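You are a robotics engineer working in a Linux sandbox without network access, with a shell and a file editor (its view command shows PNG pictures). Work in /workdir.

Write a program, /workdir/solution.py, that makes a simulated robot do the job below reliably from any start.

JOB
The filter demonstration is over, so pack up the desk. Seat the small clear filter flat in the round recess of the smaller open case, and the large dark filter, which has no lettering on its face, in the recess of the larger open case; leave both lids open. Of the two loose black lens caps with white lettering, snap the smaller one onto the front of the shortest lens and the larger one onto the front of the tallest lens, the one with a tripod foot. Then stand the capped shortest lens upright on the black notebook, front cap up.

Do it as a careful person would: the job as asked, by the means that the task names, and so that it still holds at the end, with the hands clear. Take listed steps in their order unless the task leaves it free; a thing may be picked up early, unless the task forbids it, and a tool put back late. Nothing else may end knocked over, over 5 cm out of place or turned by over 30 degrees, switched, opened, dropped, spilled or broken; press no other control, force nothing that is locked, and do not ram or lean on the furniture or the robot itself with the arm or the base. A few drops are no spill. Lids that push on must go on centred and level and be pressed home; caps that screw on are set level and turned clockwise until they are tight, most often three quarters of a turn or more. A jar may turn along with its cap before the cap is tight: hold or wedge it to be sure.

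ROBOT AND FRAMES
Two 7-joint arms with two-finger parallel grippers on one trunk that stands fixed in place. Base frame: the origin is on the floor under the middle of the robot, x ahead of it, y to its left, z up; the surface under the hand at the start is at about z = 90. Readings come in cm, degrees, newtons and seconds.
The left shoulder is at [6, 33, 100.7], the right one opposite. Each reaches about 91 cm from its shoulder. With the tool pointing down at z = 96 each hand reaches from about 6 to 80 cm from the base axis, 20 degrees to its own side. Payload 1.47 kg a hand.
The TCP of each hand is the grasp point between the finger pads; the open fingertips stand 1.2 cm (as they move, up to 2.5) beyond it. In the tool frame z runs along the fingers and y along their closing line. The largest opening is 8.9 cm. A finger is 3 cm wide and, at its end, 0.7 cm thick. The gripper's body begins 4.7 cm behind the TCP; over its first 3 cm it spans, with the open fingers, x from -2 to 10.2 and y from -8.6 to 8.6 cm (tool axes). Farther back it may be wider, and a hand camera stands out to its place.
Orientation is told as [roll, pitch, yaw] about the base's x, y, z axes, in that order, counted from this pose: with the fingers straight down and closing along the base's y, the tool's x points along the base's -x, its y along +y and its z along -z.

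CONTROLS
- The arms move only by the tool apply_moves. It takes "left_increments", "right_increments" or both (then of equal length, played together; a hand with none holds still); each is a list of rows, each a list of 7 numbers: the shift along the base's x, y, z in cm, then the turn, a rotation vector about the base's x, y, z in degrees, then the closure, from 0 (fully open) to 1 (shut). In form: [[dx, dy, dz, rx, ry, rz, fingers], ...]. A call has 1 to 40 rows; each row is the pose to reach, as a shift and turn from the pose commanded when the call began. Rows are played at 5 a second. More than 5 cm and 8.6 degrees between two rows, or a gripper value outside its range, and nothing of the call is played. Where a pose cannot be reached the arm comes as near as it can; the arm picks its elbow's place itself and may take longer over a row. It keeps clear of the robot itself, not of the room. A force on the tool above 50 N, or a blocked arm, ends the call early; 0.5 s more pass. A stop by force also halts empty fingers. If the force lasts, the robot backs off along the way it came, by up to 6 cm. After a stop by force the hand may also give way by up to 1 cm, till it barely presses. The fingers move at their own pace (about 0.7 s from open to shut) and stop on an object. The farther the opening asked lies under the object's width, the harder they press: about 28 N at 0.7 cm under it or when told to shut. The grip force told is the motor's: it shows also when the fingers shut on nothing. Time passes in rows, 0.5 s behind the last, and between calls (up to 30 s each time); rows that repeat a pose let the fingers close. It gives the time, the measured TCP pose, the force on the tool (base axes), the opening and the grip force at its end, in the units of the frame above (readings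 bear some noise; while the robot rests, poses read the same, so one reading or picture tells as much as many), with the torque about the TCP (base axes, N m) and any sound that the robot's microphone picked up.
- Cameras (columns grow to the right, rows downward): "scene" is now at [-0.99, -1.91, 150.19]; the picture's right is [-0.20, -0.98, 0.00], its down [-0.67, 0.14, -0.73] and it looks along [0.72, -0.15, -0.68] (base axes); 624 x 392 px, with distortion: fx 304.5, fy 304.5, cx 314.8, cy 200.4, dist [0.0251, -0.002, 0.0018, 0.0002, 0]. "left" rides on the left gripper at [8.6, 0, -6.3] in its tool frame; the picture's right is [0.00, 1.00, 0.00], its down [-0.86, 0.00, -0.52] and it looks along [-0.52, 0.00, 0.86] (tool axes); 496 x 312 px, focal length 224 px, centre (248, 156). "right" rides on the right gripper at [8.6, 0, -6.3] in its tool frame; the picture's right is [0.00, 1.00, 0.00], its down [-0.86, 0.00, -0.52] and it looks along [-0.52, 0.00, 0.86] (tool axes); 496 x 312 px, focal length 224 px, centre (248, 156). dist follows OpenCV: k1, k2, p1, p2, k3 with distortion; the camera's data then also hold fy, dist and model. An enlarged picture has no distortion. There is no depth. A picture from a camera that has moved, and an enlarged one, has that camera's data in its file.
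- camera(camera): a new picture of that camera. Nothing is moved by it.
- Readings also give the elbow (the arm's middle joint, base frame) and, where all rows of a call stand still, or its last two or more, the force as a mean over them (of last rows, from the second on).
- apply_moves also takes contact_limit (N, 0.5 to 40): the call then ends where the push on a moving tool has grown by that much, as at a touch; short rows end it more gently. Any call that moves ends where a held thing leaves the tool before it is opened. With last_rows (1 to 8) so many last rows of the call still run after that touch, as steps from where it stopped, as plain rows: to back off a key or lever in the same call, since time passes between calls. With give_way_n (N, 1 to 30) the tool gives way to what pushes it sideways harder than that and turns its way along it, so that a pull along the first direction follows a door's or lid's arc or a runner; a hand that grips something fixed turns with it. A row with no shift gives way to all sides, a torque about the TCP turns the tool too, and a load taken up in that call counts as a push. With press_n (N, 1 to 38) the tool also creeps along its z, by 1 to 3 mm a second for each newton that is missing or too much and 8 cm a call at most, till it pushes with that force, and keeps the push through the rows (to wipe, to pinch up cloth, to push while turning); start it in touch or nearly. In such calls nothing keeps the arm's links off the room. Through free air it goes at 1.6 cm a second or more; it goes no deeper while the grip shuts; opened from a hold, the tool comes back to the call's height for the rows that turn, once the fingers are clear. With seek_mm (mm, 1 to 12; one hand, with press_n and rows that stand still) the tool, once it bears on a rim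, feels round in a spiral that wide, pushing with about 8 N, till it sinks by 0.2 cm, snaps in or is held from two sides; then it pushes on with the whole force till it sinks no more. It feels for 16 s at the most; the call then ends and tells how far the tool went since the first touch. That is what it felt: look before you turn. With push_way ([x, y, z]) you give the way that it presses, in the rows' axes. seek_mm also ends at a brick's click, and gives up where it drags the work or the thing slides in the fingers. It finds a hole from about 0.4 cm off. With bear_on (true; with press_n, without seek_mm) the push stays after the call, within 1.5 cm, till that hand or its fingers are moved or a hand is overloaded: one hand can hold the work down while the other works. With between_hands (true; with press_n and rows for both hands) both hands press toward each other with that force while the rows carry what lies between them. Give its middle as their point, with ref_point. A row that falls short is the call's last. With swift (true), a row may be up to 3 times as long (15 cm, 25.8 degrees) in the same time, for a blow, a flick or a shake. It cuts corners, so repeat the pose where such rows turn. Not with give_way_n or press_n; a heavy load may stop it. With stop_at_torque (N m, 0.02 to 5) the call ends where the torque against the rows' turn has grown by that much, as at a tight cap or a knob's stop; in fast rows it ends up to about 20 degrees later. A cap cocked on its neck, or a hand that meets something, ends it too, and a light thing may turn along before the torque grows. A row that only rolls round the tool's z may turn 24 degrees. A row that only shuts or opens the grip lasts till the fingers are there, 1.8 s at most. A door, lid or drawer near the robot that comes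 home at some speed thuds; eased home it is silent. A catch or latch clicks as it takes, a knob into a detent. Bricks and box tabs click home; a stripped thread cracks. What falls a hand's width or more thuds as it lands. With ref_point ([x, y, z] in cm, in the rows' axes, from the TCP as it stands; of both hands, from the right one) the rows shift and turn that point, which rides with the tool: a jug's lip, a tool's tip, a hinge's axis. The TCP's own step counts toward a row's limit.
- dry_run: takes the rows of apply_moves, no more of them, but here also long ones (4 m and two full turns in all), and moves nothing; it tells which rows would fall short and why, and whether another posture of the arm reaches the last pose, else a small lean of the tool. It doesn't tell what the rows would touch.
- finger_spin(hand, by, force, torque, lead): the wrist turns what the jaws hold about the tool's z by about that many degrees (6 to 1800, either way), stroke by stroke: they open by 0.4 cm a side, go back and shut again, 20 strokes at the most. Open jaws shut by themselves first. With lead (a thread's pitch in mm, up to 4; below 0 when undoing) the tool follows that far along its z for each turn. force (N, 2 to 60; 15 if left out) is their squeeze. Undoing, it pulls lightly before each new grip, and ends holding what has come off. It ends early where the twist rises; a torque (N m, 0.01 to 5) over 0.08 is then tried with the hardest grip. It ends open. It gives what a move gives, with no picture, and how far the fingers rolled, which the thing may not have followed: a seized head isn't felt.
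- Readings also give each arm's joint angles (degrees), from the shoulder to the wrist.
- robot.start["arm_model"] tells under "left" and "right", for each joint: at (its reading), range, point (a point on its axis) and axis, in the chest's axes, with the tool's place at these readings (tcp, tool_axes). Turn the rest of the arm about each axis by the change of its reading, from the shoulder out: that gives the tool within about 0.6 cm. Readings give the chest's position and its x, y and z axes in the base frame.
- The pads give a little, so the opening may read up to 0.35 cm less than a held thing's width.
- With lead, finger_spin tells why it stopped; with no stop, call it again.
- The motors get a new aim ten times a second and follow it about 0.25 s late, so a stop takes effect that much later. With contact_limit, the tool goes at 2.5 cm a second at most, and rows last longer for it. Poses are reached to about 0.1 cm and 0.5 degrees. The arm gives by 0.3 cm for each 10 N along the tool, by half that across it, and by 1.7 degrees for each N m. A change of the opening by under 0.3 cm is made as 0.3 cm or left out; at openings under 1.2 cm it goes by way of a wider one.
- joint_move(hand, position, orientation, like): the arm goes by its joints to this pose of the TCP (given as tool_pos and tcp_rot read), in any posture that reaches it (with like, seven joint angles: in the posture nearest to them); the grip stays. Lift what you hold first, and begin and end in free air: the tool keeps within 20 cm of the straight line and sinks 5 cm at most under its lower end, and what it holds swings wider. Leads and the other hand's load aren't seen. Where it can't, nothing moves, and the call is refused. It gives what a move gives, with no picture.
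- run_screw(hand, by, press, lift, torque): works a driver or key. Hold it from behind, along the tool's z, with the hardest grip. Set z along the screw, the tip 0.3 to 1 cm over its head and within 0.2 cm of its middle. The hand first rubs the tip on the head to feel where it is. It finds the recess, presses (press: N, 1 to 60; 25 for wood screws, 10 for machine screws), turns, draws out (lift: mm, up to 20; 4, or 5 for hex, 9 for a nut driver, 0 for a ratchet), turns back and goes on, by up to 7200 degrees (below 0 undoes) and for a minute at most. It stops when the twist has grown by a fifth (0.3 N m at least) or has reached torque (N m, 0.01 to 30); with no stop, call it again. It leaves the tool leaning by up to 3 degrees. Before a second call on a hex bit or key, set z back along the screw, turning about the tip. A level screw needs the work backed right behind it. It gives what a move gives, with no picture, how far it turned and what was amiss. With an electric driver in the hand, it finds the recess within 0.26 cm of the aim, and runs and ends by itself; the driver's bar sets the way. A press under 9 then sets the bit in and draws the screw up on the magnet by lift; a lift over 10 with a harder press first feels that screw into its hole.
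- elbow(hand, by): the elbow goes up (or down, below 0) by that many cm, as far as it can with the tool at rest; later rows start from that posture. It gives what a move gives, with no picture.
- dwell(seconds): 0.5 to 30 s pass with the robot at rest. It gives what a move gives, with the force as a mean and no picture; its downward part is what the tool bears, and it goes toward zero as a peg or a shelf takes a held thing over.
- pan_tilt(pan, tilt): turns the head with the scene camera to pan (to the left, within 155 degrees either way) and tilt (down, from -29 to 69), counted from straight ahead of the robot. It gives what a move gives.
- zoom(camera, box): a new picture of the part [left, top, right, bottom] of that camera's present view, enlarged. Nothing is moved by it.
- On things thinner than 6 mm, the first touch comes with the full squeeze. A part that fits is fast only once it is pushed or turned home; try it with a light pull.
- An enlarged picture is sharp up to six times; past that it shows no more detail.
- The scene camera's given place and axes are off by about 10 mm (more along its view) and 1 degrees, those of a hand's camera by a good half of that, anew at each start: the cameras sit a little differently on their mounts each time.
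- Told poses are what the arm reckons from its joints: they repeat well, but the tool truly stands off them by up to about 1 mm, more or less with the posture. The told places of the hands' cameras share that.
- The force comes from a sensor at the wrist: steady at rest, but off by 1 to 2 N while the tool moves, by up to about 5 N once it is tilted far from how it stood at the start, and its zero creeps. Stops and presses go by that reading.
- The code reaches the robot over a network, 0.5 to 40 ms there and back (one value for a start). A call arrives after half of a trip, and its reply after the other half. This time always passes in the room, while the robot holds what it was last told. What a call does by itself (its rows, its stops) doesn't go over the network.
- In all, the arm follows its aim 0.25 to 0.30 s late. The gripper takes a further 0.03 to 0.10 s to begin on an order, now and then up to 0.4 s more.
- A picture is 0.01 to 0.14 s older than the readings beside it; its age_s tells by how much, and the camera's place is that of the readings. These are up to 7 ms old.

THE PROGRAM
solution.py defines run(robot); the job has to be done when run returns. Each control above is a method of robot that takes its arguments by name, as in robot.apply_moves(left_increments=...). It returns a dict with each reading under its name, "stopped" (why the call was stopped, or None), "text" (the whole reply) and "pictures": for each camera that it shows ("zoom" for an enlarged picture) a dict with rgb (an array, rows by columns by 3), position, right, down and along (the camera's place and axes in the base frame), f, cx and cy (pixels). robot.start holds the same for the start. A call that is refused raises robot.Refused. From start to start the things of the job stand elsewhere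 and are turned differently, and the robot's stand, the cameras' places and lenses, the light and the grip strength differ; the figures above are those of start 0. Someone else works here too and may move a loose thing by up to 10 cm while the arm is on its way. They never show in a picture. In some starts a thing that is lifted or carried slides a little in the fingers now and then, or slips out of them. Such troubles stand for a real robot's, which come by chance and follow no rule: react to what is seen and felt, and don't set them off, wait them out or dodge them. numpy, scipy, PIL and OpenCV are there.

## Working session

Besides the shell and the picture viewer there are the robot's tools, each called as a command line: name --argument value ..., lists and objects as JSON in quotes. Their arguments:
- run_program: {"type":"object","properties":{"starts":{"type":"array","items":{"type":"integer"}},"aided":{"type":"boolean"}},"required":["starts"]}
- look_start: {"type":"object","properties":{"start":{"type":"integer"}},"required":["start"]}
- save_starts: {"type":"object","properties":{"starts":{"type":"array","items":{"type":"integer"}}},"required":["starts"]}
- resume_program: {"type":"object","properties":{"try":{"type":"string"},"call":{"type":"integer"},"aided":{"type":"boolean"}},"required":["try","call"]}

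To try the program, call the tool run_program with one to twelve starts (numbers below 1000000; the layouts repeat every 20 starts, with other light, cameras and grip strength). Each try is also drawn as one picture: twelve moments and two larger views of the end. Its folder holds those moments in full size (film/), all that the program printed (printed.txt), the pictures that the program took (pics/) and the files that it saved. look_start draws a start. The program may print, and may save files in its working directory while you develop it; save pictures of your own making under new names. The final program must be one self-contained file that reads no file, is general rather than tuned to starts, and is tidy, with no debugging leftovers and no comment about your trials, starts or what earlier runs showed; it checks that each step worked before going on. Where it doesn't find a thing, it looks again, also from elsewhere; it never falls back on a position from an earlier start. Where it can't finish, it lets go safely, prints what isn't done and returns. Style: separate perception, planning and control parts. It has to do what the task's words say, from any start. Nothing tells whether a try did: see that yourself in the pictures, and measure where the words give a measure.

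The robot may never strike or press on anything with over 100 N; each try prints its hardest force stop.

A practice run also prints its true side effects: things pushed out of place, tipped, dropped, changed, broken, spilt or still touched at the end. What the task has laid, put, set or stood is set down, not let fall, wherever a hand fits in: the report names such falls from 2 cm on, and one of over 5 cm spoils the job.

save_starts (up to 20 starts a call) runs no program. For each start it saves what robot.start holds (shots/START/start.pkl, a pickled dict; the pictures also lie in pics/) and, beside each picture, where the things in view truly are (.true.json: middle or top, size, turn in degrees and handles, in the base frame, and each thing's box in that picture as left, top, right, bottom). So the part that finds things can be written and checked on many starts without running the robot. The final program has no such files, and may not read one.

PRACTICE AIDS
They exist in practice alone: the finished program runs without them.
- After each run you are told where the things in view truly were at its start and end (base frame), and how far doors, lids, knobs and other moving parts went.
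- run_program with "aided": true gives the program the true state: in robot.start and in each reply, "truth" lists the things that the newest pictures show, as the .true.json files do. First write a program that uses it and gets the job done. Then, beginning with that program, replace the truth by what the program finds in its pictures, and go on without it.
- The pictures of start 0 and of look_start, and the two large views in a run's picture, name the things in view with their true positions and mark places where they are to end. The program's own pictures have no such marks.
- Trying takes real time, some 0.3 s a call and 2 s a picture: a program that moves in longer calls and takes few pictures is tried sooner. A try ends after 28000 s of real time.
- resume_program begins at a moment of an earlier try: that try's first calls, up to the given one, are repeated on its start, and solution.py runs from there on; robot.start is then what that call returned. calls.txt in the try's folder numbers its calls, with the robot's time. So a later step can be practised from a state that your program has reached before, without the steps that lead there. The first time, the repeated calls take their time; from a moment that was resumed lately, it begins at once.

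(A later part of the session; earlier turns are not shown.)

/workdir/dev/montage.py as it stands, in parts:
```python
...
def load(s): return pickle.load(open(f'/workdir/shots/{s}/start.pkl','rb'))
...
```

View /workdir/view/a.png

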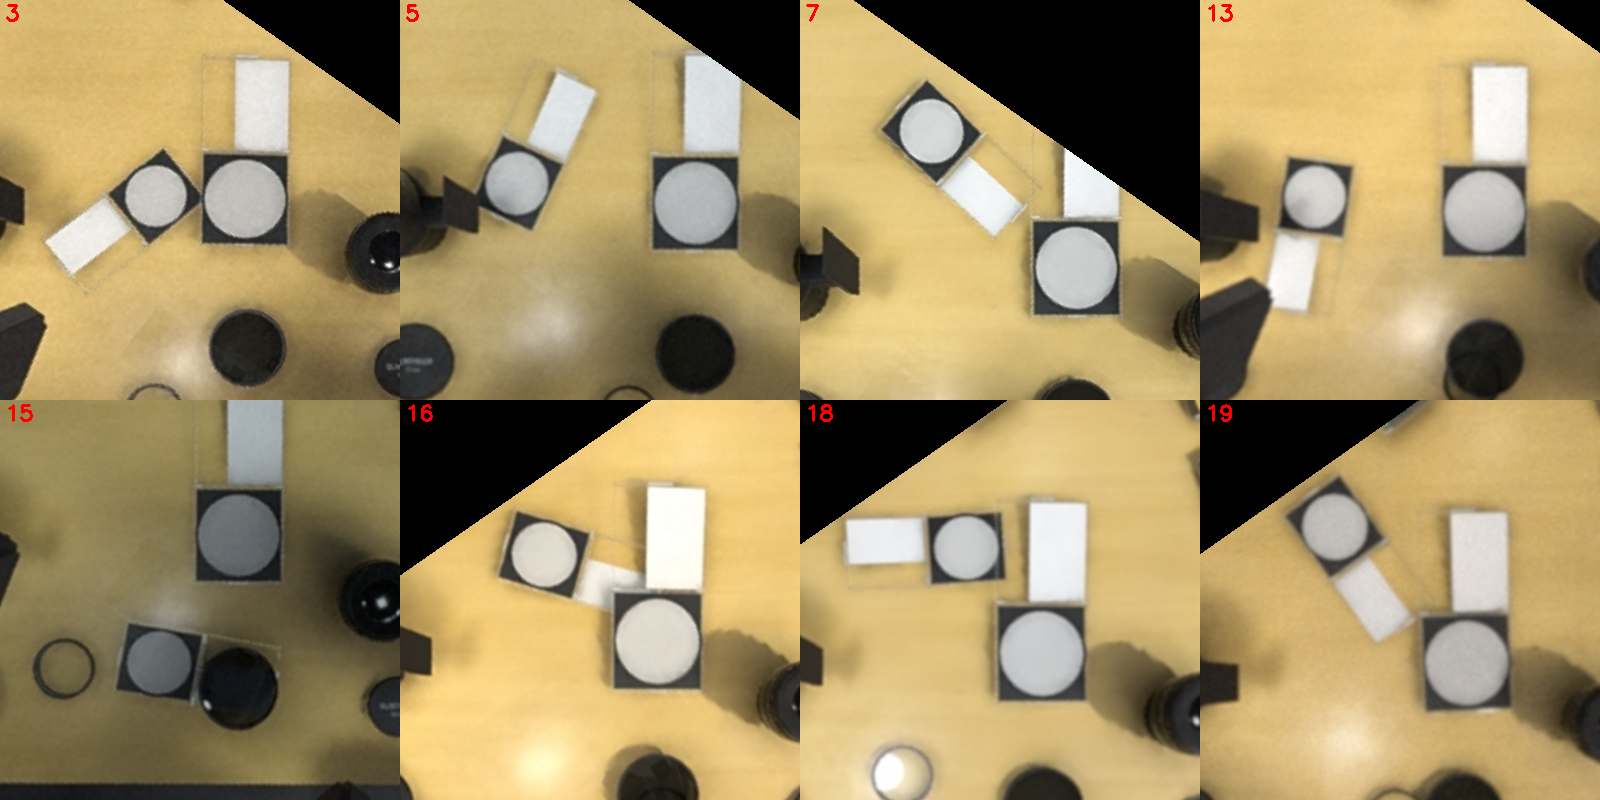

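```bash
cd /workdir; for r in 006 007 008 009 010; do echo == $r; head -60 runs/${r}_start0/printed.txt | cut -c1-170; done; python3 - <<'E'
import pickle
st=pickle.load(open('shots/0/start.pkl','rb')); print(st['arm_model']['left'])
E
```

```text
== 006
t=7.1 p=[35.97, -32.01, 121.98] rot=[-0.2, -52.0, 90.3] F=[-0.6, 0.3, 0.0] T=[-0.04, -0.05, -0.06] gap=8.9 g=0.1   [-43.3, -20.7, 5.3, 107.5, 48.3, 121.4, 66.5]
t=8.5 p=[44.98, 15.07, 118.02] rot=[0.1, -0.1, 0.1] F=[-0.7, 0.2, -0.4] T=[-0.01, -0.1, 0.01] gap=8.9 g=0.1   [43.5, -5.9, -17.1, 87.8, -1.9, 97.7, -153.6]
t=46.0 p=[40.07, 24.99, 121.98] rot=[-0.1, -52.0, -89.7] F=[-0.2, 2.5, 0.6] T=[-0.17, -0.01, 0.02] gap=8.9 g=0.1   [-24.7, -20.8, 2.4, 109.4, 51.0, 108.3, 77.0]
t=51.9 p=[65.06, -30.0, 105.96] rot=[0.1, 0.0, 0.0] F=[-0.1, -0.3, -0.2] T=[0.07, -0.02, 0.0] gap=8.9 g=0.0   [-10.4, 25.2, 18.9, 69.6, -7.8, 86.4, -172.7]
== 007
t=7.4 p=[49.94, -22.02, 124.98] rot=[-0.2, -58.9, 90.1] F=[0.0, 0.2, -0.2] T=[-0.02, 0.0, 0.0] gap=8.9 g=0.1   [-7.3, -3.5, -7.1, 92.6, 57.8, 102.6, 83.1]
t=11.1 p=[50.0, 32.96, 108.01] rot=[0.1, 0.3, 0.0] F=[0.0, 0.1, 0.2] T=[-0.04, -0.02, 0.01] gap=8.9 g=0.1   [38.7, -9.1, -35.3, 106.2, -5.4, 81.6, -175.4]
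t=28.1 p=[29.96, -32.95, 128.03] rot=[0.2, -0.1, 0.2] F=[0.0, 0.0, -0.1] T=[0.01, -0.01, 0.01] gap=8.9 g=0.0   [42.7, -32.7, -19.7, 88.3, -12.2, 122.0, -160.9]
t=34.1 p=[54.94, -0.0, 114.98] rot=[0.0, 0.0, 0.1] F=[0.0, -0.1, -0.1] T=[0.02, 0.0, 0.0] gap=6.21 g=0.0   [28.4, 36.4, 14.2, 35.2, -8.8, 108.9, -142.8]
t=38.2 p=[39.98, 39.97, 104.96] rot=[-0.1, 0.1, 0.0] F=[0.1, 0.0, 0.3] T=[0.01, 0.02, 0.0] gap=6.21 g=0.0   [44.0, -37.4, -41.2, 126.8, -23.7, 83.7, -168.2]
== 008
5.5 [-66.8 -19.4 -10.9  87.8  -3.9 111.2 -78.4] [-63.7, -19.5, -13.1, 87.7, -4.6, 111.4, -77.8]
9.0 [ -0.  -25.6   0.   95.1   0.  110.5   0. ] [-0.1, -25.5, 0.2, 94.9, -0.1, 110.8, 0.1]
10.4 [ 31.5 -27.9 -18.3  94.8  -9.1 111.6  11.8] [29.4, -27.6, -17.2, 94.7, -8.7, 111.6, 11.0]
11.8 [ -0.  -25.6   0.   95.1   0.  110.5   0. ] [0.2, -25.6, 0.0, 95.1, -0.2, 110.6, 0.1]
[-5.4, -25.5, 3.3, 94.8, 1.4, 110.9, -2.0] [-1.8, -32.0, 129.41] 1]
right hand out of reach, approached as far as the arm can: row 1
chest position: [-0.02, -0.01, 100.72]
chest axes: [[1.0, 0.0, 0.0], [0.0, 1.0, 0.0], [0.0, 0.0, 1.0]]
head pan, tilt: [-11.7, 42.8]
[-5.0, -7.3, 4.8, 112.8, 0.5, 74.8, -0.5] [7.48, -32.7, 130.38]
[-5.0, -7.5, 4.7, 113.0, 0.5, 74.7, -0.5] [7.4, -32.7, 130.39]
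[-75.4, -21.3, 65.0, 112.2, 19.5, 78.0, -16.3] [8.39, -23.51, 128.79]
short [85, -33, 104] [ 72.08 -33.05 104.  ] time_s: 45.5
left_tool_pos: [10.03, 64.99, 124.97]
left_tcp_rot: [0.2, 0.0, 179.8]
left_force: [0.1, -0.2, -0.2]
left_ft_torque: [0.03, 0.01, 0.0]
left_finger_gap: 8.9
left_gripper_force: 0.0
left_joint angles: [-63.5, -19.5, -13.1, 87.6, -4.6, 111.5, -77.7]
left_elbow: [2.69, 29.09, 130.0]
right_to ... the arm can: row 6 (row 6: the arm is stretched; short by 1.3 cm and 0.0 degrees)
right joints allow a turn about the tool's z of: [180.0, -170.0]
chest position: [-0.01, -0.02, 100.72]
chest axes: [[1.0, -0.0001, -0.0001], [0.0001, 1.0, 0.0001], [0.0001, -0.0001, 1.0]]
head pan, tilt: [-11.7, 42.8]
54.1 [ -0.  -25.6  -0.   95.1  -0.  110.5  -0. ] [-0.1, -25.7, 0.2, 95.2, 0.1, 110.5, -0.1]
== 009
skip uv 60 15 -0.0866527236858099
skip c58 -60 15 -99.0
skip c58 60 15 -99.0
skip cap77 90 15 -2.405318529503392
== 010
cal 6 [ 0.061 -0.369  0.411 -0.009 -0.002  0.001] [-0.03830283 -0.07311342  0.00066697] 0.9979166666666667
pick uv [-0.05  -0.073  0.002] 0.64
  table True 90.583 7.39
  grip 5.09 0.0 [-0.05  -0.037 -0.09 ]
  local0 [ 0.062 -0.02   2.998]
  held [ 0.062 -0.02   2.998] 0.0 0.0 free [ 0.062 -0.02   2.998] [-0. -0.] 0.0
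  over c58 [-0.043 -0.078 -0.003] 0.89 1.0
off [0.35, 0] (False, array([ 0.034, -0.05 , -0.245]))
  over c58 [-0.045 -0.072  0.002] 0.93 1.0
off [0.25, 0] (False, array([-0.004, -0.097, -0.26 ]))
  over c58 [-0.049 -0.065  0.003] 0.91 1.0
off [0.15, 0] (False, array([-0.02 , -0.083, -0.231]))
  over c58 [-0.045 -0.066  0.007] 0.91 1.0
off [0.08, 0] (False, array([ 0.006,  0.118, -0.225]))
  over c58 [-0.034 -0.077  0.008] 0.91 1.0
off [0, 0.25] (False, array([ 0.035,  0.029, -0.226]))
  over c58 [-0.043 -0.086  0.005] 0.9 1.0
off [0, 0.15] (False, array([ 0.014,  0.038, -0.233]))
  over c58 [-0.041 -0.079  0.007] 0.89 1.0
off [0, 0] (False, array([ 0.031,  0.061, -0.194]))
  held [0.179 0.082 2.998] 0.64 0.55 free [0.376 0.097 2.717] [-1.8  4.1] 0.45
   truth uv [42.4, -4.5, 90.3] tilt 0 yaw -67.0 [90.0, 90.7]
   truth c58 [59.4, 1.5, 90.4] tilt 0 yaw 147.0 [90.0, 90.7]
[59.34  1.45 93.15]
6.4
   truth uv [42.4, -4.5, 90.3] tilt 0 yaw -67.0 [90.0, 90.7]
   truth c58 [59.4, 1.5, 90.4] tilt 0 yaw 147.0 [90.0, 90.7]
probe False 0.359
probe False 0.379
pick pol [0. 0. 0.] 0.0
  table True 90.475 8.96
  grip 7.04 0.9 [ 0.04  -0.01   0.105]
  local0 [-0.045  0.004  2.58 ]
  held [-0.045  0.004  2.58 ] 0.0 0.0 free [-0.045  0.004  2.58 ] [0. 0.] 0.0
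  over c77 [-0.018 -0.051  0.   ] 0.72 1.0
off [0.35, 0] (False, array([-0.038, -0.106, -0.24 ]))
  over c77 [ 0.016 -0.045  0.003] 0.72 1.0
off [0.25, 0] (False, array([-0.041, -0.112, -0.273]))
  over c77 [ 0.016 -0.055  0.007] 0.72 1.0
off [0.15, 0] (False, array([ 0.009,  0.018, -0.167]))
  over c77 [-0.014 -0.077  0.01 ] 0.71 1.0
off [0.08, 0] (False, array([-0.002, -0.   , -0.13 ]))
  over c77 [-0.018 -0.031  0.014] 0.72 1.0
off [0, 0.25] (False, array([ 0.012,  0.054, -0.224]))
  over c77 [-0.027 -0.064  0.01 ] 0.71 1.0
off [0, 0.15] (False, array([ 0.032,  0.007, -0.22 ]))
  over c77 [-0.031 -0.072  0.008] 0.72 1.0
off [0, 0] (False, array([-0.015,  0.014, -0.208]))
  held [0.258 0.059 2.576] 0.71 0.4 free [0.416 0.041 2.501] [ 0.4 -0.3] 0.72
   truth pol [32.6, -6.7, 90.2] tilt 0 yaw -90.0 [90.0, 90.5]
   truth c77 [49.0, -12.9, 90.4] tilt 0 yaw 90.0 [90.0, 90.7]
[ 49.01 -12.88  92.84]
8.29
   truth pol [32.6, -6.7, 90.2] tilt 0 yaw -90.0 [90.0, 90.5]
   truth c77 [49.0, -12.9, 90.4] tilt 0 yaw 90.0 [90.0, 90.7]
probe False 0.454
probe False 0.424
{'at': [33.27, -2.2, 13.91, 64.14, 0.58, 117.95, -132.57], 'range': [[-175.0, 175.0], [-116.0, 118.0], [-175.0, 175.0], [-3.0, 181.0], [-175.0, 175.0], [-95.0, 178.0], [-175.0, 175.0]], 'point': [[6.0, 33.0, 0.0], [6.0, 33.0, 0.0], [5.06, 33.62, 29.28], [8.62, 29.77, 29.47], [26.55, 10.12, 52.4], [26.55, 10.12, 52.4], [31.7, 4.51, 42.7]], 'axis': [[0.0, 0.0, -1.0], [0.5486, 0.8361, 0.0], [0.0321, -0.0211, -0.9993], [0.7333, 0.6798, 0.0092], [-0.5971, 0.6505, -0.4695], [0.7366, 0.6763, 0.0003], [-0.0009, 0.0005, 1.0]], 'slides': [False, False, False, False, False, False, False], 'tcp': [31.72, 4.51, 27.72], 'tool_axes': [[-1.0, 0.0002, -0.0009], [0.0002, 1.0, -0.0005], [0.0009, -0.0005, -1.0]]}
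```

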